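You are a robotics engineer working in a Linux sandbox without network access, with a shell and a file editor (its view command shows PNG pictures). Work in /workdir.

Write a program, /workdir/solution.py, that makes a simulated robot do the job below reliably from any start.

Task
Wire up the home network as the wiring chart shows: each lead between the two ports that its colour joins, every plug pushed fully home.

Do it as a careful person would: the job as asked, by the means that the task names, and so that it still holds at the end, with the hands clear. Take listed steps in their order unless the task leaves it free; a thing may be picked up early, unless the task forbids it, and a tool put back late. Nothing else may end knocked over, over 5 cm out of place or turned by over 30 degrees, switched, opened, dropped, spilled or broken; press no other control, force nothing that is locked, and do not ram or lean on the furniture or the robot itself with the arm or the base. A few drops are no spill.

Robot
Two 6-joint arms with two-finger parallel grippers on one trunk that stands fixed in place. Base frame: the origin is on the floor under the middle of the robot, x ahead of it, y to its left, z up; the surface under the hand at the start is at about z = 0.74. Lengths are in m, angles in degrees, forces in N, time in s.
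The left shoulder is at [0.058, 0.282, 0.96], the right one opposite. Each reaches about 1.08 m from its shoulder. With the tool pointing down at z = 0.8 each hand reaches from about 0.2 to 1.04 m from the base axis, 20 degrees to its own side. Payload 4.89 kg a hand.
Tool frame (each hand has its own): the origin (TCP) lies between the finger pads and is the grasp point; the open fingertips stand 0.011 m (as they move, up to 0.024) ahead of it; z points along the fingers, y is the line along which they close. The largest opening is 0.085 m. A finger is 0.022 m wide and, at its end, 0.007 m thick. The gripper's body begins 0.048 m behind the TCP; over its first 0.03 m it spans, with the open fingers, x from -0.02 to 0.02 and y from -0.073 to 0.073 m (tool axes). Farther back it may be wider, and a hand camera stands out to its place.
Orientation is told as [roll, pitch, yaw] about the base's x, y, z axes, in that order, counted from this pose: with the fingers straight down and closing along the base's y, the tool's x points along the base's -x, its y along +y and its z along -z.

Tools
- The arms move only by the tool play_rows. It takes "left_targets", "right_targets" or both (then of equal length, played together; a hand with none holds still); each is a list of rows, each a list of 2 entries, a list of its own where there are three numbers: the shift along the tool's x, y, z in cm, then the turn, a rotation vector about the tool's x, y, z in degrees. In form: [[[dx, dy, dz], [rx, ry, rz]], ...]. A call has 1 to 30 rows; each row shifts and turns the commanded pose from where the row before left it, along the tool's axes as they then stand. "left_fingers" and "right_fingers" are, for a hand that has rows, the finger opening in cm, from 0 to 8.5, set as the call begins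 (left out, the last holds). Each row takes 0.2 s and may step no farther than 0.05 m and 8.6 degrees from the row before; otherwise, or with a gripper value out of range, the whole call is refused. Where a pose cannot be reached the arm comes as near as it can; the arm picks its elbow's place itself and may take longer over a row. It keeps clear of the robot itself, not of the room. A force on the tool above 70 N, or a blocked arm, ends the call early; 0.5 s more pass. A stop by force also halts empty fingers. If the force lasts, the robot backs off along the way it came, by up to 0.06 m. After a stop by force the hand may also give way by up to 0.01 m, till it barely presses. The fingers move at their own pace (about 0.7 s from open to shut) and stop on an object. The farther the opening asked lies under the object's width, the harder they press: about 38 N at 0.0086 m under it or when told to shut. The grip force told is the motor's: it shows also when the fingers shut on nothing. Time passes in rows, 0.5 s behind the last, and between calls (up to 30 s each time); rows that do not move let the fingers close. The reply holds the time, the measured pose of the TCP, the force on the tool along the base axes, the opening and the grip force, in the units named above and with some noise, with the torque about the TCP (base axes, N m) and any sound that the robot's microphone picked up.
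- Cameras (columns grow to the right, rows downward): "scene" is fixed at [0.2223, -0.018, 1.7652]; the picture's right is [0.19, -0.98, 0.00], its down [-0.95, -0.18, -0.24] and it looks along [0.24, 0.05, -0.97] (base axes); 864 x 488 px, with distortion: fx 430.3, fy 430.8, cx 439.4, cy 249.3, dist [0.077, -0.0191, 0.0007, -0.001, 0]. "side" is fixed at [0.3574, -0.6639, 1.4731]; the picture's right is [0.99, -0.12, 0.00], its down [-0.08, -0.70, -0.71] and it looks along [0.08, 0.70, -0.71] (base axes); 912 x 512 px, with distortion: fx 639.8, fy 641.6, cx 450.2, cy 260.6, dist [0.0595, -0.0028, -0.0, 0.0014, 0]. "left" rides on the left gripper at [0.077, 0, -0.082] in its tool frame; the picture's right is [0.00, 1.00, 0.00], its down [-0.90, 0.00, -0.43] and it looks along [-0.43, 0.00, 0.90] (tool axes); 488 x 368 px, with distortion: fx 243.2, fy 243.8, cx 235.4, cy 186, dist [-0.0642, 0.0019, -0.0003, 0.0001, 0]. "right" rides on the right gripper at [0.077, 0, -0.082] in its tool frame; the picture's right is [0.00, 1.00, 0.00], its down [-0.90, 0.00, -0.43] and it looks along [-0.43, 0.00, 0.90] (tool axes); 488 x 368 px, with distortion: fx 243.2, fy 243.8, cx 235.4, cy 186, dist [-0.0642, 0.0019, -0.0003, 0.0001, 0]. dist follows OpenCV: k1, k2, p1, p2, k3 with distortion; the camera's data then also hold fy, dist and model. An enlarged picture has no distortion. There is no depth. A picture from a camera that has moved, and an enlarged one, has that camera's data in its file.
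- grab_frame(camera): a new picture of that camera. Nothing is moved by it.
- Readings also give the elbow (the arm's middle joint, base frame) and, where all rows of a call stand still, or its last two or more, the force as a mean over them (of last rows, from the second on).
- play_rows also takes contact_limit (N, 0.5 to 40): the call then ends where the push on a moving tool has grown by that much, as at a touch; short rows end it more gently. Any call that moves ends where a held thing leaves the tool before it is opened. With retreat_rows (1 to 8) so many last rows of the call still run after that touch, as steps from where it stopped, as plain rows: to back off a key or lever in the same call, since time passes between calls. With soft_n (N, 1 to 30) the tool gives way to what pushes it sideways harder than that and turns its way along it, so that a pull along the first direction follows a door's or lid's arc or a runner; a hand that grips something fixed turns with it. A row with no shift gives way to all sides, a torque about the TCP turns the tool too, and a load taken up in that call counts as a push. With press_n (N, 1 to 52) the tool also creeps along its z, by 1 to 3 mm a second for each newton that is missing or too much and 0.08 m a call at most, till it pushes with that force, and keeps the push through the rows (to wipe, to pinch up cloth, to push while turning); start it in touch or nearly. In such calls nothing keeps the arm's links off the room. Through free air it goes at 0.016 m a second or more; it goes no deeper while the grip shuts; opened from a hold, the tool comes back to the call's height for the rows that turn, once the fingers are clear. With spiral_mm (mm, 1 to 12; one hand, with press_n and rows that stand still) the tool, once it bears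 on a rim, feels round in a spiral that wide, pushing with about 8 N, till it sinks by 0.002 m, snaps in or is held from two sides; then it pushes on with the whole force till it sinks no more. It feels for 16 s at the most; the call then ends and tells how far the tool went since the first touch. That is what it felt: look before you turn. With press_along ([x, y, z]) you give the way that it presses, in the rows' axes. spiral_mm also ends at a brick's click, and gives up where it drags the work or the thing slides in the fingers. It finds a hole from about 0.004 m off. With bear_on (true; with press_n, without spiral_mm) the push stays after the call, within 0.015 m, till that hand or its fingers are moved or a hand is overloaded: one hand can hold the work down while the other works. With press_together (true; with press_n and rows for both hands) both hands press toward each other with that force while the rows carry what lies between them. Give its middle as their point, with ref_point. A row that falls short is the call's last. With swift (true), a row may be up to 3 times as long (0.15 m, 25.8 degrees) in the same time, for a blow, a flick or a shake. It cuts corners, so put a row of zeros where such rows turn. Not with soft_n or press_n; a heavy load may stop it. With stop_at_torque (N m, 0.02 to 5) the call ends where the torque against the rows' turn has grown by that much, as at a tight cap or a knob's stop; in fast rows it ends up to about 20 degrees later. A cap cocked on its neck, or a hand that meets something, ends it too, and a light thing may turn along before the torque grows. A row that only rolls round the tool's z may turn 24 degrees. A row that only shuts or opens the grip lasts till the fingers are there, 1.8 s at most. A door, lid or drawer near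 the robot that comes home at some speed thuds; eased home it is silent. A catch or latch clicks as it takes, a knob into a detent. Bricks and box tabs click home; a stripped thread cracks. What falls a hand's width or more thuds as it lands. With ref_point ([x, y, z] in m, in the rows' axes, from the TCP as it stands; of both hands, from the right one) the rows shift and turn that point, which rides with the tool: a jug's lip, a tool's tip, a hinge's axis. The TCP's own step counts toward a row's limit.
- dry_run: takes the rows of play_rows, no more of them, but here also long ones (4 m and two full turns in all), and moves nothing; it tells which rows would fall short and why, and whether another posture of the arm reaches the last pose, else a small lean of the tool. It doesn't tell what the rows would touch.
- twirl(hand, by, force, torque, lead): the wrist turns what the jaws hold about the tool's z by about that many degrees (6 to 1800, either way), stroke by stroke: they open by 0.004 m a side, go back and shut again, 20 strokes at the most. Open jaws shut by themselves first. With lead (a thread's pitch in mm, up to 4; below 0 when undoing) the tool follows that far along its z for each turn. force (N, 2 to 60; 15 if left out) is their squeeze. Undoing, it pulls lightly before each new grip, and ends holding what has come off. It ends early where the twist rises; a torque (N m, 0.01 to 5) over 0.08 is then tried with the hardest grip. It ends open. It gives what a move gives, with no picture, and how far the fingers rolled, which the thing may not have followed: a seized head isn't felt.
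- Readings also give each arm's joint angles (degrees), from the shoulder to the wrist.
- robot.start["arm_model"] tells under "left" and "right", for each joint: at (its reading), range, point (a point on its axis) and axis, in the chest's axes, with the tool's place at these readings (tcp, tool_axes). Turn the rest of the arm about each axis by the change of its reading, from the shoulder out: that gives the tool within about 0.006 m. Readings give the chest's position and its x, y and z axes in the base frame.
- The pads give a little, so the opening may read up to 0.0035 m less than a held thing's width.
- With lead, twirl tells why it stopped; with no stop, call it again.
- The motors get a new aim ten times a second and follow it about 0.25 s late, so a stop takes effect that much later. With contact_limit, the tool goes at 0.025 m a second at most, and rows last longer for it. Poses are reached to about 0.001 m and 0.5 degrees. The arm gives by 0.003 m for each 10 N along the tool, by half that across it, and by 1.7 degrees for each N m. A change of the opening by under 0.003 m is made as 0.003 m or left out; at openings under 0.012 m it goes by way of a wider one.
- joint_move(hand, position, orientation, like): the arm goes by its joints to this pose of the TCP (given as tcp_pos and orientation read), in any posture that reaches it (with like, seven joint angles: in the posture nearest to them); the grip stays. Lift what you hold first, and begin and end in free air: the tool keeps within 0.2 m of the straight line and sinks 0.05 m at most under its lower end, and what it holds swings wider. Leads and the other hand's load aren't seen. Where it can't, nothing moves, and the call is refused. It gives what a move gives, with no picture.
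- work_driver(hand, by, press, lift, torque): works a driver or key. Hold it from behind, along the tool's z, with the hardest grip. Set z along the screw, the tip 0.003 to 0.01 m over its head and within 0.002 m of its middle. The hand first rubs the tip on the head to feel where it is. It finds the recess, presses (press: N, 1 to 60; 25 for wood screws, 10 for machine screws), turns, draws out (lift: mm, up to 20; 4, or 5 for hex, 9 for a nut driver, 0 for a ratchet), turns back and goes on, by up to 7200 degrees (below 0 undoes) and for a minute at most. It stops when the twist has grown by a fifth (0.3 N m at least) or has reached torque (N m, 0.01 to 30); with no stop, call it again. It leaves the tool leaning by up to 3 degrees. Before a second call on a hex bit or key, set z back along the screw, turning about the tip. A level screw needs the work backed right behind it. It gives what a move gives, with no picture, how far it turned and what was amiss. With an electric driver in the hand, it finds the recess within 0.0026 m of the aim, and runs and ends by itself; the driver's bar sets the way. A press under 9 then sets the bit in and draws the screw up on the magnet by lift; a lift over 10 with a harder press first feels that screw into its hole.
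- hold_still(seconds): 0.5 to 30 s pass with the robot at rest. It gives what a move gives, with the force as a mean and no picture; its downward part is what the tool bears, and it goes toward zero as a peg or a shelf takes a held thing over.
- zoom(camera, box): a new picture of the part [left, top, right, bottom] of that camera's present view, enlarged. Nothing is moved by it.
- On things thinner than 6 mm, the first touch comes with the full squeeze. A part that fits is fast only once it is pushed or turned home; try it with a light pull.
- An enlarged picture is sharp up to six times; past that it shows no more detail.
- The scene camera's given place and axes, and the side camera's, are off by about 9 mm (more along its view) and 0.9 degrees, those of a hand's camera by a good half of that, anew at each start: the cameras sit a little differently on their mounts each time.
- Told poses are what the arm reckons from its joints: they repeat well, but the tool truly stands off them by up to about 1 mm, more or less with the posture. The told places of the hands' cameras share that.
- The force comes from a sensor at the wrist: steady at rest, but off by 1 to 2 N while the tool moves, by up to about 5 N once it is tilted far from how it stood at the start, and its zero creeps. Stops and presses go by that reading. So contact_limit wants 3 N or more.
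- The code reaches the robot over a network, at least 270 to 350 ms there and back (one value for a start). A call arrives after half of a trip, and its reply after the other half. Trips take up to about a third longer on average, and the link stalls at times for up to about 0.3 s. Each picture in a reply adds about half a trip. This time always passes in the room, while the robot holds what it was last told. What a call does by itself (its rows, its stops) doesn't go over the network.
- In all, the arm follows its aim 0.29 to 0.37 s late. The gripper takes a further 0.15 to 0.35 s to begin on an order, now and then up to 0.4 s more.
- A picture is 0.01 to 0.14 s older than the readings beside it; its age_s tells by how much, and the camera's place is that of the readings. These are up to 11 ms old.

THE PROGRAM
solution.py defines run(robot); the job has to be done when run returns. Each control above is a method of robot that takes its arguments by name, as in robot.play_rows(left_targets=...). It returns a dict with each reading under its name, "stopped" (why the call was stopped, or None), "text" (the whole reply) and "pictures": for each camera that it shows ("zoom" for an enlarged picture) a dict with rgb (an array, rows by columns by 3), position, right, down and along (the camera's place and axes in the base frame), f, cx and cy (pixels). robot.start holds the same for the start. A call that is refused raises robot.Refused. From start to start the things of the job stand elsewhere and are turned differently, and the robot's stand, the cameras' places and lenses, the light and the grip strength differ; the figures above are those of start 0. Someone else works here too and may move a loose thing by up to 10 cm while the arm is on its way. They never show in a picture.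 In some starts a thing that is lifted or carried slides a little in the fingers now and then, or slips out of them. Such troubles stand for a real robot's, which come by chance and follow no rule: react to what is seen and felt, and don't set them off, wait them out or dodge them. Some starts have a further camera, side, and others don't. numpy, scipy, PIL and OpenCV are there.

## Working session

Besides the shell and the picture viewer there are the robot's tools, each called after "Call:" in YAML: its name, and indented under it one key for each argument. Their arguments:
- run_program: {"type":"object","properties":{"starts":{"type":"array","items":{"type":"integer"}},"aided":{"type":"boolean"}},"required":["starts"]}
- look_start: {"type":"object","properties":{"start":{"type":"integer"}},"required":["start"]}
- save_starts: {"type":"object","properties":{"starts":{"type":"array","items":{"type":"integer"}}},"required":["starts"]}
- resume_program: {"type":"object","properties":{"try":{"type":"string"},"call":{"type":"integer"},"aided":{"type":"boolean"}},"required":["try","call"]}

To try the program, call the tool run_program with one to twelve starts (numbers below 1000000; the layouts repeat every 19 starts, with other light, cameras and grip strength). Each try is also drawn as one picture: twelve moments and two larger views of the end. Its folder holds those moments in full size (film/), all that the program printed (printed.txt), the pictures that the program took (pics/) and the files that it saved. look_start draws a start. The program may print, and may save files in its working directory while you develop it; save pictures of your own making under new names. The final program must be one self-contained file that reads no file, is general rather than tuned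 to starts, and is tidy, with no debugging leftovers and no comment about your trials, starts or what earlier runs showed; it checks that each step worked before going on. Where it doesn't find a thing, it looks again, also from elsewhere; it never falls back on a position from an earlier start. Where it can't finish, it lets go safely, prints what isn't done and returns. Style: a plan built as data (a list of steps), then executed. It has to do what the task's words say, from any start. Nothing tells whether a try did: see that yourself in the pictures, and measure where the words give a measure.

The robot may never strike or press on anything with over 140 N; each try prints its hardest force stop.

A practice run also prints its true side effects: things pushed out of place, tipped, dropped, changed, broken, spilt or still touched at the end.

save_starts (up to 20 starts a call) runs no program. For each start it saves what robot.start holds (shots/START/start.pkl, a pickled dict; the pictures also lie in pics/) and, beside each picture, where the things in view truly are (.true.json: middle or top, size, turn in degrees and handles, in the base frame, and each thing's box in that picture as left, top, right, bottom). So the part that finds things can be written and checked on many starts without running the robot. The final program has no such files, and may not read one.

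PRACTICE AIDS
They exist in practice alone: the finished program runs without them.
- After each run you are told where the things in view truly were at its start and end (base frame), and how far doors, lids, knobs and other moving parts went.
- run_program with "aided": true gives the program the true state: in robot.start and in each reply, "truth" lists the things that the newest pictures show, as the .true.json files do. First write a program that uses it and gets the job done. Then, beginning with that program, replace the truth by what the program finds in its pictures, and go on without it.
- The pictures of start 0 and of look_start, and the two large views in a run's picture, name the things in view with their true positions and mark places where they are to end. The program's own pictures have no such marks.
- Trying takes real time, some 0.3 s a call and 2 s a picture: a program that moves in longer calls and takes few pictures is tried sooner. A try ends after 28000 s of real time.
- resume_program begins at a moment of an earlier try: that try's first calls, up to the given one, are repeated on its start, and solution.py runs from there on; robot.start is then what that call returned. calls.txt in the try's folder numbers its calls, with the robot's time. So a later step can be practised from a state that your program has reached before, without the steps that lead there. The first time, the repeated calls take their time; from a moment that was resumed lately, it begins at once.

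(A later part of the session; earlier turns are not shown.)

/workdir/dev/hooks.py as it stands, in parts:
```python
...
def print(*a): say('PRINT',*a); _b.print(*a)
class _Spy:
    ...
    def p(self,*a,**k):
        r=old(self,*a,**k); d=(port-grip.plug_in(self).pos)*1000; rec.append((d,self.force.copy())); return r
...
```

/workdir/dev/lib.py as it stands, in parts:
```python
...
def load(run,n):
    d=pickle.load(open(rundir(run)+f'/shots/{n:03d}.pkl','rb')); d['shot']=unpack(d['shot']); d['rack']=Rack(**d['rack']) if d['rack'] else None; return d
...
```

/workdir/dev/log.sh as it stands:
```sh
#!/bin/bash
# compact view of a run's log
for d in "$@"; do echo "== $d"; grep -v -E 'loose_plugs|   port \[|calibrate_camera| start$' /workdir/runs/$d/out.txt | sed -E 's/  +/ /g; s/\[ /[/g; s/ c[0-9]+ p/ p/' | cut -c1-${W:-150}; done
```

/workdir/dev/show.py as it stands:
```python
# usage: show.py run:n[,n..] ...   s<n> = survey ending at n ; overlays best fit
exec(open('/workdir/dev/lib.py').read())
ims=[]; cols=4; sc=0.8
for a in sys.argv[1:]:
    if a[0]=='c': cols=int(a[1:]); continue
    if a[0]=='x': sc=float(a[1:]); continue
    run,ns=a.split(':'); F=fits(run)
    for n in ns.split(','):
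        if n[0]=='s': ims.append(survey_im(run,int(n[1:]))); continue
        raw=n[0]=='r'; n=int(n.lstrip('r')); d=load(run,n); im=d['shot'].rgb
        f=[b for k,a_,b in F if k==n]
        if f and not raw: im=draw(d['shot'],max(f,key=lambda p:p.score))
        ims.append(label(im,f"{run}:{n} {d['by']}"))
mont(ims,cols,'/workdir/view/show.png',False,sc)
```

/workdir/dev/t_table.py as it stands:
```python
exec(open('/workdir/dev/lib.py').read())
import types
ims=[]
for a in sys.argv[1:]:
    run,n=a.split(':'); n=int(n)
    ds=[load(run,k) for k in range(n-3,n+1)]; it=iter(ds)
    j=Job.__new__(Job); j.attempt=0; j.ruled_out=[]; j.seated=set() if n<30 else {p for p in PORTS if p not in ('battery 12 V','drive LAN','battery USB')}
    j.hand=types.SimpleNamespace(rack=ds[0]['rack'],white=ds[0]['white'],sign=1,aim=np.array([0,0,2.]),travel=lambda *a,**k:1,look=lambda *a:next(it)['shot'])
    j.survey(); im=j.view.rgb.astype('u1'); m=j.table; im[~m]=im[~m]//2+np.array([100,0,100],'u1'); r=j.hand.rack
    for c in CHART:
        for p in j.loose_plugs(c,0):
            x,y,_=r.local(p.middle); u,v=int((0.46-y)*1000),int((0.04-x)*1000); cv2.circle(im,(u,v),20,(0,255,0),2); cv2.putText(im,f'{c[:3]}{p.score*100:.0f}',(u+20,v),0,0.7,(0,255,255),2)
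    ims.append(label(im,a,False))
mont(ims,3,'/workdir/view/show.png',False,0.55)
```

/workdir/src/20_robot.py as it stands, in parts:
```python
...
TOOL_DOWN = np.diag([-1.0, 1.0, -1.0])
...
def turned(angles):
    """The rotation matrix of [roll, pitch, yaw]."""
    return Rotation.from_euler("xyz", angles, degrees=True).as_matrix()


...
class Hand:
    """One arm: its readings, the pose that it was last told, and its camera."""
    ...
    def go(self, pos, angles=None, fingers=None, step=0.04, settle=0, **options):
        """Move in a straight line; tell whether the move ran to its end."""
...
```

View /workdir/view/show.png

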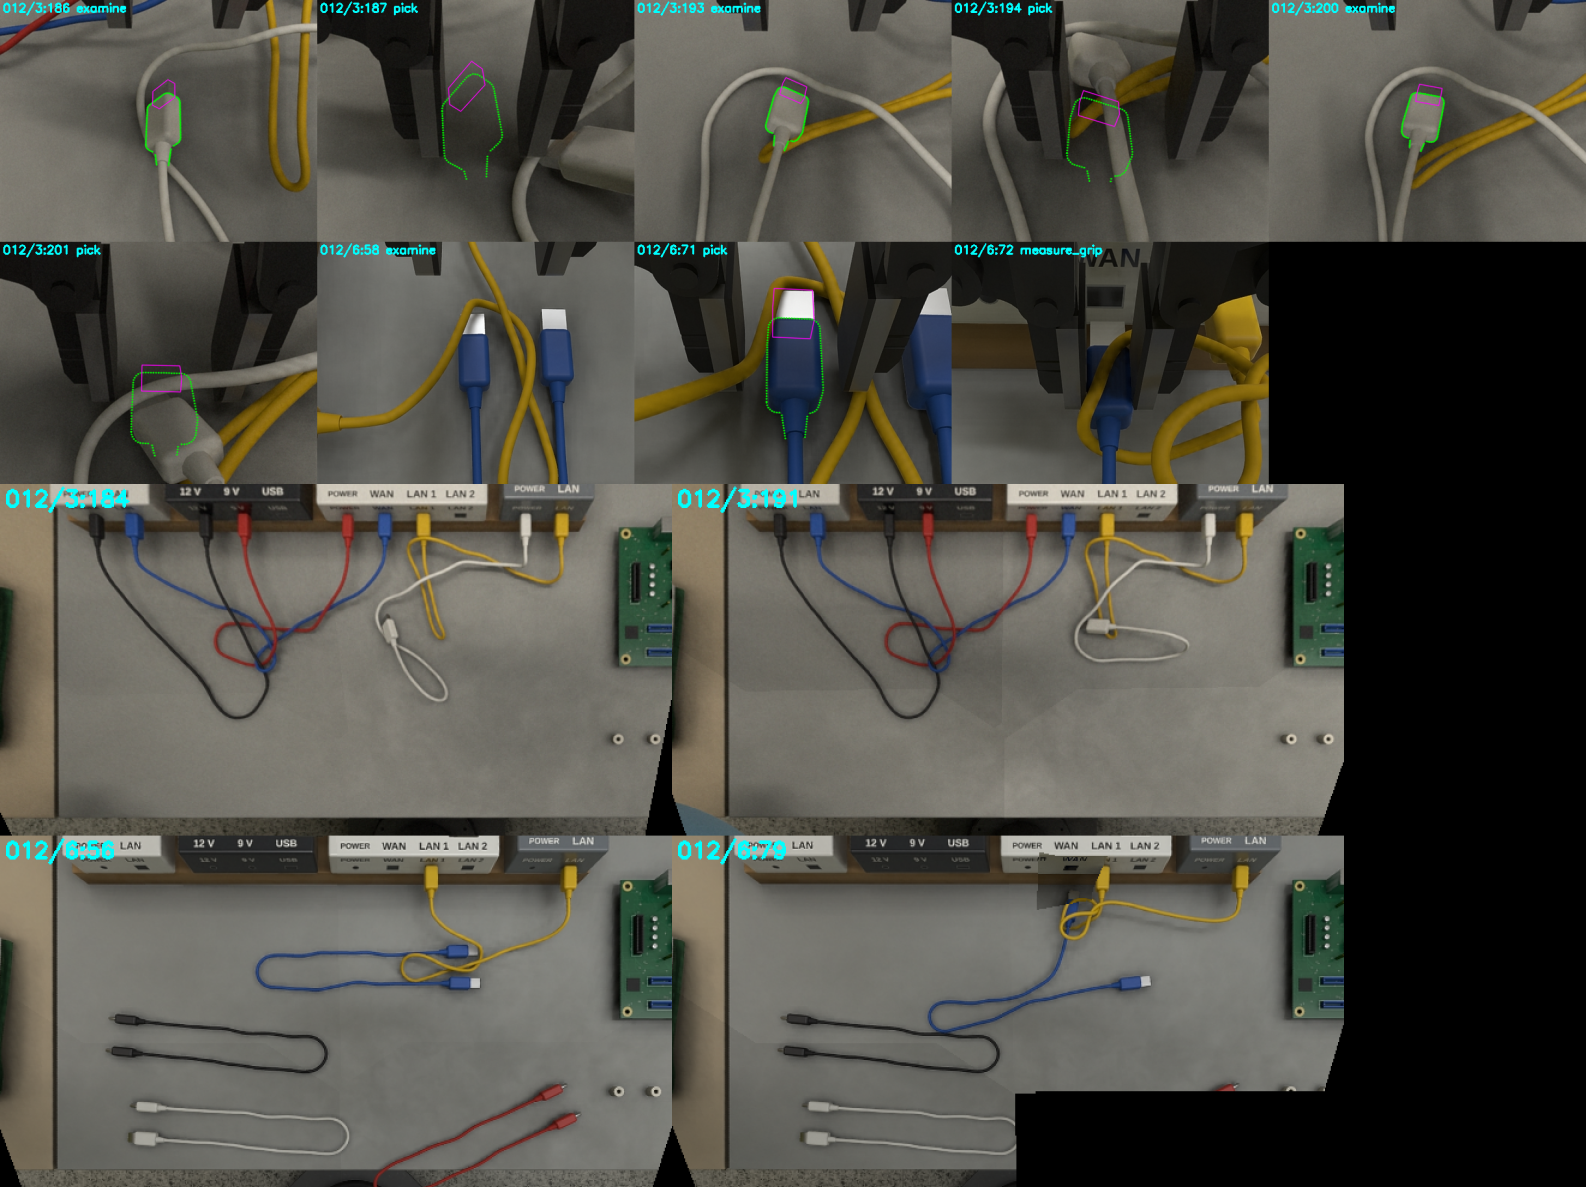

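```bash
cd /workdir; W=135 dev/log.sh 012_start5 | grep -v -E 'stop at|push dy|measure_grip|PRINT|plug_in_port.*gap|feel_for|it sank' | sed -E 's/ err \[.*tilt/ t/; s/<grip.*roll0>//' | head -62; grep -B3 -A1 'passed its limit' runs/012_start5/out.txt | sed -E 's/ +/ /g' | cut -c1-170
```

```text
== 012_start5
[85 p24] wiring_plan -> ((draw_out yellow) (connect yellow router LAN 1) (connect yellow drive LAN) (connect black modem POWER) (connec
[102 p30] examine left -> <yellow lan [548. 185.2 745.9] [-2.6 -0. 106.6] s0.87> t 90
[121 p30] drag_out left 0.0720 -> None 
[138 p40] examine left -> <yellow lan [527.6 185.2 745.9] [-1.9 -0. 111. ] s0.69> t 90
[138 p40] plough 0.013
[156 p41] pick left ->  w 0.0152 z 26.2 s0.68 t 90
[198 p42] insert left router LAN 1 -> True 
[219 p49] examine right <yellow lan [582.8 -84.6 746.4] [0. 0. -139.9] s0.62> SETBACK no loose plug where one seemed to lie
[240 p55] examine right <yellow lan [605. -61.2 747.4] [0. 0. 50.1] s0.71> SETBACK no loose plug where one seemed to lie
[260 p61] examine right <yellow lan [572. -107.3 747.4] [0. 0. 30.1] s0.51> SETBACK no loose plug where one seemed to lie
[281 p67] examine right <yellow lan [552. -118.3 747.4] [0. 0. -139.9] s0.55> SETBACK no loose plug where one seemed to lie
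[311 p77] examine right <yellow lan [583. -85.3 747.4] [0. 0. -139.9] s0.60> SETBACK no loose plug where one seemed to lie
[332 p83] examine right <yellow lan [605. -58.2 747.4] [0. 0. 60.1] s0.62> SETBACK no loose plug where one seemed to lie
[354 p89] examine right <yellow lan [551. -109.3 747.4] [0. 0. -149.9] s0.65> SETBACK no loose plug where one seemed to lie
[383 p95] examine left -> <black barrel [447.7 215.9 745.4] [1.4 0. 122.9] s0.68> t 90
[395 p96] pick left ->  w 0.012 z 25.2 s0.62 t 90
[432 p97] insert left modem POWER -> True 
[447 p104] examine left -> <black barrel [375.3 224.7 745.4] [1.7 0. 122.2] s0.78> t 90
[467 p105] pick left ->  w 0.0133 z 26.4 s0.69 t 90
[487 p105] put_down left [0.4874 0.2102 0.7464] 0.0000 -> None 
[501 p111] examine left -> <black barrel [476.5 207.1 746.7] [1.2 8.1 -2.4] s0.67> t 85
[501 p111] plough 0.013
[527 p112] pick left ->  w 0.0123 z 30.0 s0.83 t 86
[541 p113] port None
[563 p114] insert left battery 12 V -> False 
[564 p114] put_down left  [0.4873 0.2602 0.7464] 0.0000 SETBACK the lead is caught
[598 p115] press_again left battery 12 V -> None 
[613 p122] examine left -> <blue lan [446.8 -183. 745.9] [-3. 0. -103.2] s0.69> t 90
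[627 p123] pick left ->  w 0.0148 z 25.0 s0.87 t 90
[673 p124] insert left router WAN -> True 
[688 p131] examine left -> <blue lan [409.7 -171.1 745.9] [-1.6 0. -98.9] s0.90> t 90
[701 p132] pick left ->  w 0.0148 z 25.8 s0.95 t 90
[749 p133] insert left modem LAN -> True 
[764 p140] examine left -> <white usb [593.6 226.5 747.9] [91.8 0. 83.8] s0.89> t 90
[764 p140] drag_out left <white usb [593.6 226.5 747.9] [91.8 0. 83.8] s0.89> 0.0720 SETBACK the plug lies under another one
[781 p146] examine left -> <white usb [593.4 226.5 747.9] [92.1 0. 83.9] s0.98> t 90
[781 p146] drag_out left <white usb [593.4 226.5 747.9] [92.1 0. 83.9] s0.98> 0.0720 SETBACK the plug lies under another one
[798 p152] examine left -> <white usb [593.5 226.4 747.9] [91.8 0. 83.8] s0.86> t 90
[798 p152] drag_out left <white usb [593.5 226.4 747.9] [91.8 0. 83.8] s0.86> 0.0720 SETBACK the plug lies under another one
[815 p158] examine left -> <white usb [593.4 226.4 747.9] [91.8 0. 83.8] s0.88> t 90
[815 p158] drag_out left <white usb [593.4 226.4 747.9] [91.8 0. 83.8] s0.88> 0.0720 SETBACK the plug lies under another one
[833 p164] examine left -> <white usb [593.4 226.7 747.9] [91.8 0. 83.9] s1.00> t 90
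[833 p164] drag_out left <white usb [593.4 226.7 747.9] [91.8 0. 83.9] s1.00> 0.0720 SETBACK the plug lies under another one
[850 p170] examine left -> <white usb [593.4 226.5 747.9] [92.1 0. 84. ] s0.88> t 90
[850 p170] drag_out left <white usb [593.4 226.5 747.9] [92.1 0. 84. ] s0.88> 0.0720 SETBACK the plug lies under another one
[868 p176] examine left -> <white usb [593.5 226.6 747.9] [91.9 0. 83.8] s0.89> t 90
[868 p176] drag_out left <white usb [593.5 226.6 747.9] [91.9 0. 83.8] s0.89> 0.0720 SETBACK the plug lies under another one
[885 p182] examine left -> <white usb [593.4 226.4 747.9] [91.7 0. 83.8] s1.00> t 90
[885 p182] drag_out left <white usb [593.4 226.4 747.9] [91.7 0. 83.8] s1.00> 0.0720 SETBACK the plug lies under another one
[902 p188] examine left -> <white usb [593.6 226.5 747.9] [91.6 0. 83.9] s0.88> t 90
[902 p188] drag_out left <white usb [593.6 226.5 747.9] [91.6 0. 83.9] s0.88> 0.0720 SETBACK the plug lies under another one
[919 p194] examine left -> <white usb [593.9 225.8 747.9] [91.8 0. 83.8] s0.97> t 90
[919 p194] drag_out left <white usb [593.9 225.8 747.9] [91.8 0. 83.8] s0.97> 0.0720 SETBACK the plug lies under another one
[937 p200] examine left -> <white usb [593.4 226.4 747.9] [91.5 0. 83.8] s0.87> t 90
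[937 p200] drag_out left <white usb [593.4 226.4 747.9] [91.5 0. 83.8] s0.87> 0.0720 SETBACK the plug lies under another one
[954 p206] examine left -> <white usb [593.8 226.8 747.9] [91.7 0. 83.8] s0.88> t 90
[954 p206] drag_out left <white usb [593.8 226.8 747.9] [91.7 0. 83.8] s0.88> 0.0720 SETBACK the plug lies under another one
[971 p212] examine left -> <white usb [593.3 226.4 747.9] [91.8 0. 83.8] s1.00> t 90
[971 p212] drag_out left <white usb [593.3 226.4 747.9] [91.8 0. 83.8] s1.00> 0.0720 SETBACK the plug lies under another one
[988 p218] examine left -> <white usb [593.4 226.5 747.9] [91.5 0. 83.8] s0.86> t 90
[988 p218] drag_out left <white usb [593.4 226.5 747.9] [91.5 0. 83.8] s0.86> 0.0720 SETBACK the plug lies under another one
[ 2790 c1404 p626] pick left -> <grip [ 15.09 0. -25.93] p21.3 roll0> w 0.0029 z 38.0 s0.98 err [-1.7 -1.1 1.9] yaw 177.7 tilt 70
[ 2795 c1405 p626] put_down left <grip [ 15.09 0. -25.93] p21.3 roll0> [ 0.4877 -0.0198 0.7464] 0.0000 SETBACK the plug slipped out
[ 2795 c1405 p626] PRINT connect white, battery USB: the plug slipped out
[ 2800 c1407 p626] STOP stopped in row 5 (left hand): the force on the tool passed its limit at 110 N (the readings are from after the stop); the commanded pose is now th
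[ 2800 c1407 p626] stop at [450.2 93.3 957.2] [ 12.1 10.7 -12.5] w 0.0296
```

```bash
cd /workdir; python dev/show.py 012/5:s38,s47,s93,s102,s120,s138 c3 x0.93; cp view/show.png view/a.png; python dev/show.py 012/5:40,41,r42,r49,r55,105,r113,r114,r626,r625 c5 x0.64; cat > dev/stack.py <<'E'
import cv2,numpy as np
a=cv2.imread('/workdir/view/a.png'); b=cv2.imread('/workdir/view/show.png'); w=max(a.shape[1],b.shape[1])
cv2.imwrite('/workdir/view/show.png',np.vstack([np.pad(x,((0,0),(0,w-x.shape[1]),(0,0))) for x in (a,b)]))
E
python dev/stack.py
```

```text
(no output)
```

View /workdir/view/show.png

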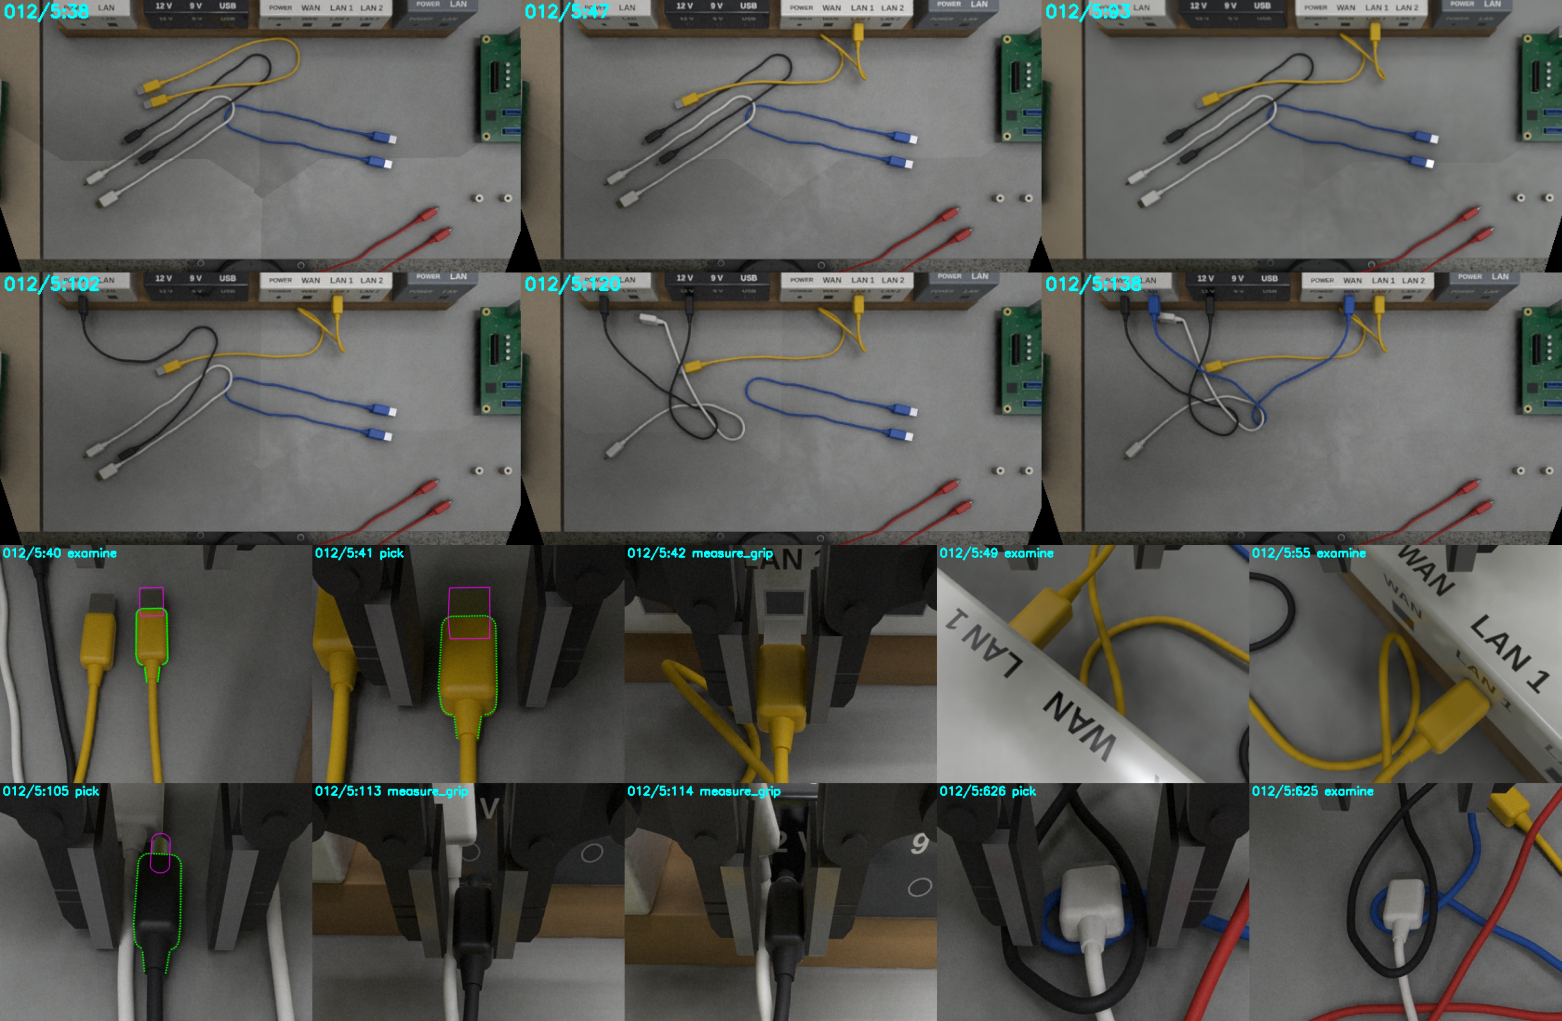

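```bash
cd /workdir; python dev/t_table.py 012/5:47 012/5:138 012/5:623; cp view/show.png view/a.png; python dev/show.py 012/5:r627,r628,r629,r630 c4 x0.78; python dev/stack.py; cp view/show.png view/a.png; ls runs/012_start5/film | head -30; python - <<'E'
import cv2,glob
im=cv2.imread('/workdir/runs/012_start5/film.png'); print(im.shape); h=im.shape[0]
im=im[int(h*0.62):]; cv2.imwrite('/workdir/view/show.png',cv2.resize(im,None,fx=1500/im.shape[1],fy=1500/im.shape[1],interpolation=cv2.INTER_AREA))
E
python dev/stack.py
```

```text
00_0s.png
01_72s.png
02_129s.png
03_289s.png
04_454s.png
05_785s.png
06_975s.png
07_1362s.png
08_1679s.png
09_2299s.png
10_2697s.png
11_3119s.png
(1000, 1280, 3)
```

View /workdir/view/show.png

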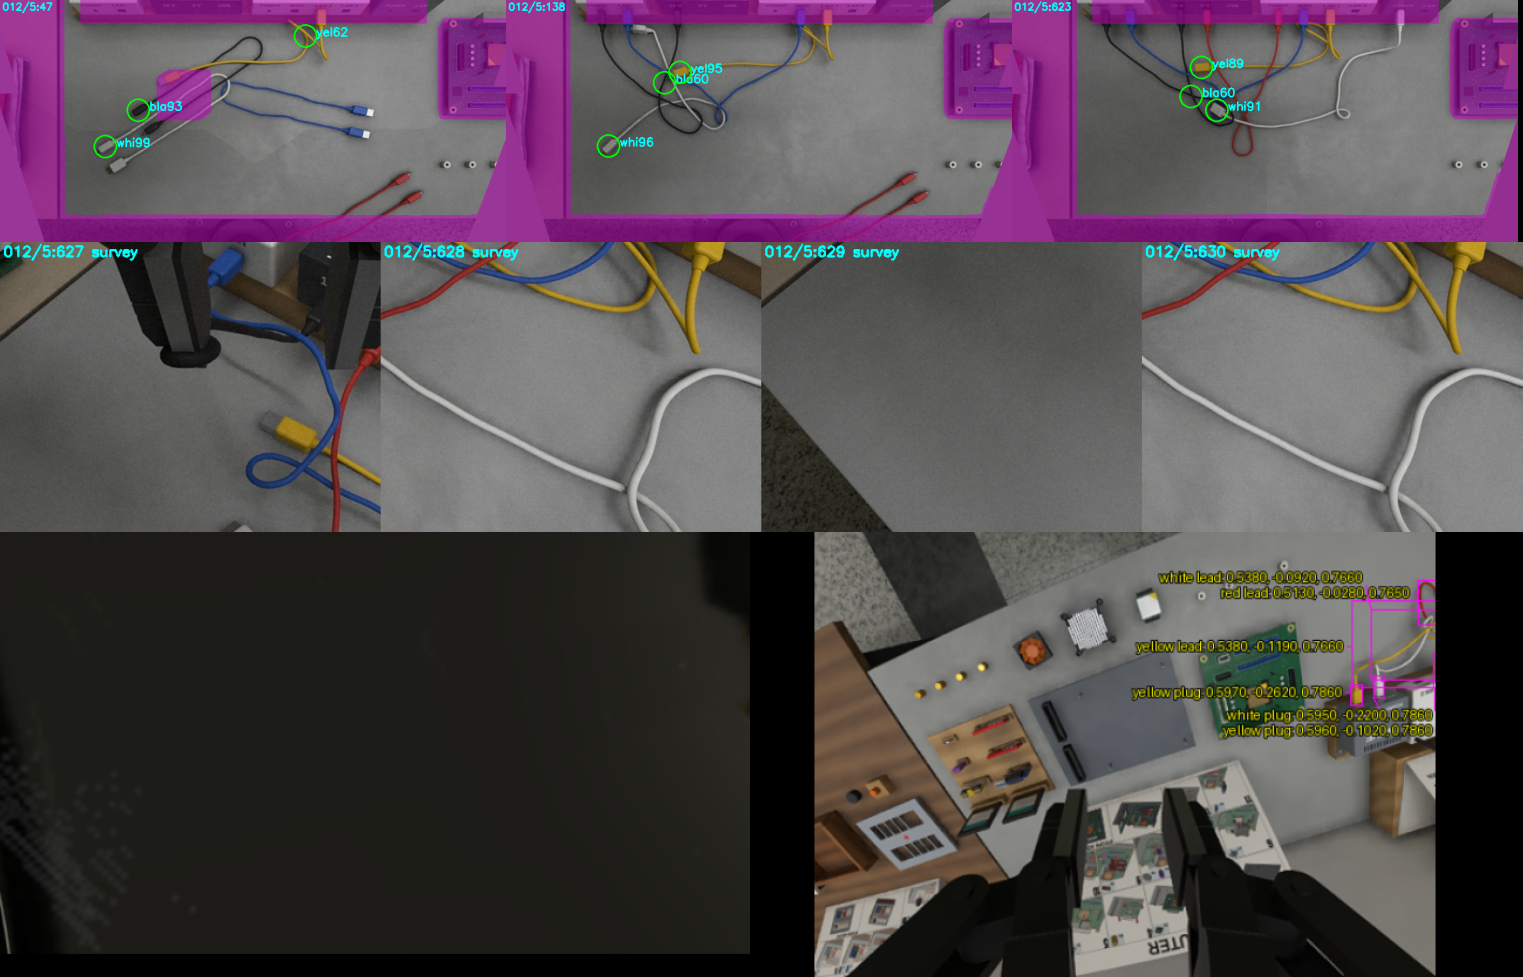

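```bash
cd /workdir; cp solution.py dev/solution_012.py; cat src/10_head.py src/20_robot.py > solution.py; cat >> solution.py <<'E'
def run(robot):
    H={s:Hand(robot,s) for s in ('left','right')}; ims=[]
    print(robot.start['pictures']['scene']['position'])
    for s,h in H.items():
        h.go(np.array([0.38,h.sign*0.64,1.25]),[0,0,h.sign*20.0])
        h.go(np.array([0.3,h.sign*0.70,1.25]),[0,-35,h.sign*110.0],settle=2)
        ims.append(robot.grab_frame(camera=s)['pictures'][s]['rgb'])
        h.go(np.array([0.3,h.sign*0.70,1.25]),[0,-35,h.sign*165.0],settle=2)
        ims.append(robot.grab_frame(camera=s)['pictures'][s]['rgb'])
        h.go(np.array([0.38,h.sign*0.64,1.25]),[0,0,h.sign*20.0])
    ims.append(cv2.resize(robot.grab_frame(camera='scene')['pictures']['scene']['rgb'],(488,368))[::-1,::-1]); ims.append(cv2.resize(robot.start['pictures']['scene']['rgb'],(488,368))[::-1,::-1])
    ims=[i[::-1,::-1,::-1] for i in ims]
    cv2.imwrite('room.png',np.vstack([np.hstack(ims[:3]),np.hstack(ims[3:])]))
    L,R=H['left'],H['right']
    R.go(np.array([0.45,-0.2,1.1]),[0,0,0]); R.go(np.array([0.42,0.15,0.9]),[0,0,90.0])
    for park,yaw in (((0.38,0.64),20),((0.2,0.78),60),((0.06,0.8),80),((-0.05,0.77),100)):
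        if park[0]>0.1: L.go(np.array([*park,1.25]),[0,0,yaw]); out=[]
        else: continue
        for x,y in ((0.3,0.25),(0.27,0.3),(0.24,0.3),(0.3,0.38),(0.24,0.38),(0.22,0.2)):
            for yw in (90,130):
                f=turned(R.aim_angles)@TOOL_DOWN; g=turned([0,0,yw])@TOOL_DOWN
                r=robot.dry_run(right_targets=[[(100*f.T@(np.array([x,y,0.87])-R.aim)).tolist(),Rotation.from_matrix(f.T@g).as_rotvec(degrees=True).tolist()],[[0,0,10.5],[0,0,0]]])
                out.append(f"{x},{y},{yw}:"+('ok' if 'short' not in r['text'] else 'NO'))
        print(park,' '.join(out)); print(r['text'][:300])
E
ls -la runs/012_start5/film | head -4
```

```text
total 2020
drwxr-xr-x 2 agent agent   4096 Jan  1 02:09 .
drwxr-xr-x 5 agent agent   4096 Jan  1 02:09 ..
-rw-r--r-- 1 agent agent 260793 Jan  1  1970 00_0s.png
```

Call:
run_program:
  starts: [5]
  aided: true

```text
start 5: the program ran to its end; ended at 54 s after 41 calls; force stops 0; side effects: none; picture: runs/013_start5/film.png
truly, at the start (base frame, m): black lead middle [0.509, 0.089, 0.744]; black plug middle [0.414, 0.193, 0.746], turned 33.0 degrees; black plug middle [0.447, 0.216, 0.746], turned 33.0 degrees; red lead middle [0.233, -0.155, 0.727]; red plug middle [0.288, -0.283, 0.746], turned -148.0 degrees; red plug middle [0.322, -0.261, 0.746], turned -147.0 degrees; white lead middle [0.441, 0.149, 0.743]; white plug middle [0.347, 0.255, 0.745], turned 32.0 degrees; white plug middle [0.381, 0.276, 0.746], turned 32.0 degrees; blue lead middle [0.457, -0.044, 0.742]; blue plug middle [0.407, -0.179, 0.746], turned 168.0 degrees; blue plug middle [0.446, -0.186, 0.746], turned 167.0 degrees; yellow lead middle [0.562, 0.045, 0.744]; yellow plug middle [0.509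, 0.175, 0.746], turned 17.0 degrees; yellow plug middle [0.548, 0.187, 0.746], turned 17.0 degrees; main board middle [0.523, -0.425, 0.769], turned -90.0 degrees
truly, at the end (base frame, m): black lead middle [0.509, 0.089, 0.744]; black plug middle [0.414, 0.193, 0.746], turned 33.0 degrees; black plug middle [0.447, 0.216, 0.746], turned 33.0 degrees; red lead middle [0.233, -0.155, 0.727]; red plug middle [0.288, -0.283, 0.746], turned -148.0 degrees; red plug middle [0.322, -0.261, 0.746], turned -147.0 degrees; white lead middle [0.441, 0.149, 0.743]; white plug middle [0.347, 0.255, 0.745], turned 32.0 degrees; white plug middle [0.381, 0.276, 0.746], turned 32.0 degrees; blue lead middle [0.457, -0.044, 0.742]; blue plug middle [0.407, -0.179, 0.746], turned 168.0 degrees; blue plug middle [0.446, -0.186, 0.746], turned 167.0 degrees; yellow lead middle [0.562, 0.045, 0.744]; yellow plug middle [0.509, 0.175, 0.746], turned 17.0 degrees; yellow plug middle [0.548, 0.187, 0.746], turned 17.0 degrees; folded red t-shirt middle [0.444, 0.511, 0.792], turned -90.0 degrees
[0.1807 0.5902 1.4482]
(0.38, 0.64) 0.3,0.25,90:ok 0.3,0.25,130:ok 0.27,0.3,90:NO 0.27,0.3,130:NO 0.24,0.3,90:NO 0.24,0.3,130:NO 0.3,0.38,90:NO 0.3,0.38,130:NO 0.24,0.38,90:NO 0.24,0.38,130:NO 0.22,0.2,90:NO 0.22,0.2,130:ok
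every row is in reach
(0.2, 0.78) 0.3,0.25,90:ok 0.3,0.25,130:ok 0.27,0.3,90:NO 0.27,0.3,130:NO 0.24,0.3,90:NO 0.24,0.3,130:NO 0.3,0.38,90:NO 0.3,0.38,130:NO 0.24,0.38,90:NO 0.24,0.38,130:NO 0.22,0.2,90:NO 0.22,0.2,130:ok
every row is in reach
```

```bash
cd /workdir; python - <<'E'
import pickle,glob,numpy as np
for f in sorted(glob.glob('shots/*/start.pkl'),key=lambda f:int(f.split('/')[1])):
    s=pickle.load(open(f,'rb')); print(f.split('/')[1],*[(k,np.round(p['position'],2).tolist()) for k,p in s['pictures'].items() if k in('scene','side')],end=' | ')
E
```

```text
0 ('scene', [0.22, -0.02, 1.77]) ('side', [0.36, -0.66, 1.47]) | 1 ('scene', [0.36, -0.63, 1.44]) ('side', [0.33, 0.71, 1.44]) | 2 ('scene', [0.45, -0.04, 1.77]) ('side', [0.85, -0.67, 1.9]) | 3 ('scene', [0.06, 0.73, 1.49]) ('side', [0.26, 1.39, 1.96]) | 4 ('scene', [0.23, 0.13, 1.74]) ('side', [0.04, -0.57, 1.38]) | 5 ('scene', [0.18, 0.59, 1.45]) ('side', [0.32, -0.2, 1.73]) | 6 ('scene', [0.19, 0.7, 1.43]) ('side', [0.21, -0.62, 1.43]) | 7 ('scene', [0.27, 0.12, 1.74]) ('side', [0.17, -0.66, 1.35]) | 8 ('scene', [0.14, 0.13, 1.72]) ('side', [0.67, 0.91, 1.83]) | 9 ('scene', [0.25, -0.64, 1.48]) ('side', [0.1, -1.19, 1.97]) | 10 ('scene', [0.24, -0.03, 1.74]) ('side', [0.18, -0.57, 1.38]) | 11 ('scene', [0.39, 0.17, 1.8]) ('side', [0.77, -0.35, 1.64]) | 12 ('scene', [0.28, 0.04, 1.82]) ('side', [0.17, 0.77, 1.5]) | 13 ('scene', [0.06, -0.64, 1.41]) ('side', [0.17, 0.64, 1.39]) | 14 ('scene', [0.07, -0.63, 1.38]) ('side', [-0.29, -1.15, 1.77]) | 15 ('scene', [0.22, -0.67, 1.16]) ('side', [0.76, 0.67, 1.49]) | 16 ('scene', [0.16, 0.06, 1.7]) ('side', [0.24, 0.65, 1.35]) | 17 ('scene', [0.15, 0.71, 1.48]) ('side', [0.34, 0.09, 1.79]) | 18 ('scene', [0.14, -0.6, 1.4]) ('side', [0.08, 0.69, 1.4]) | 
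```

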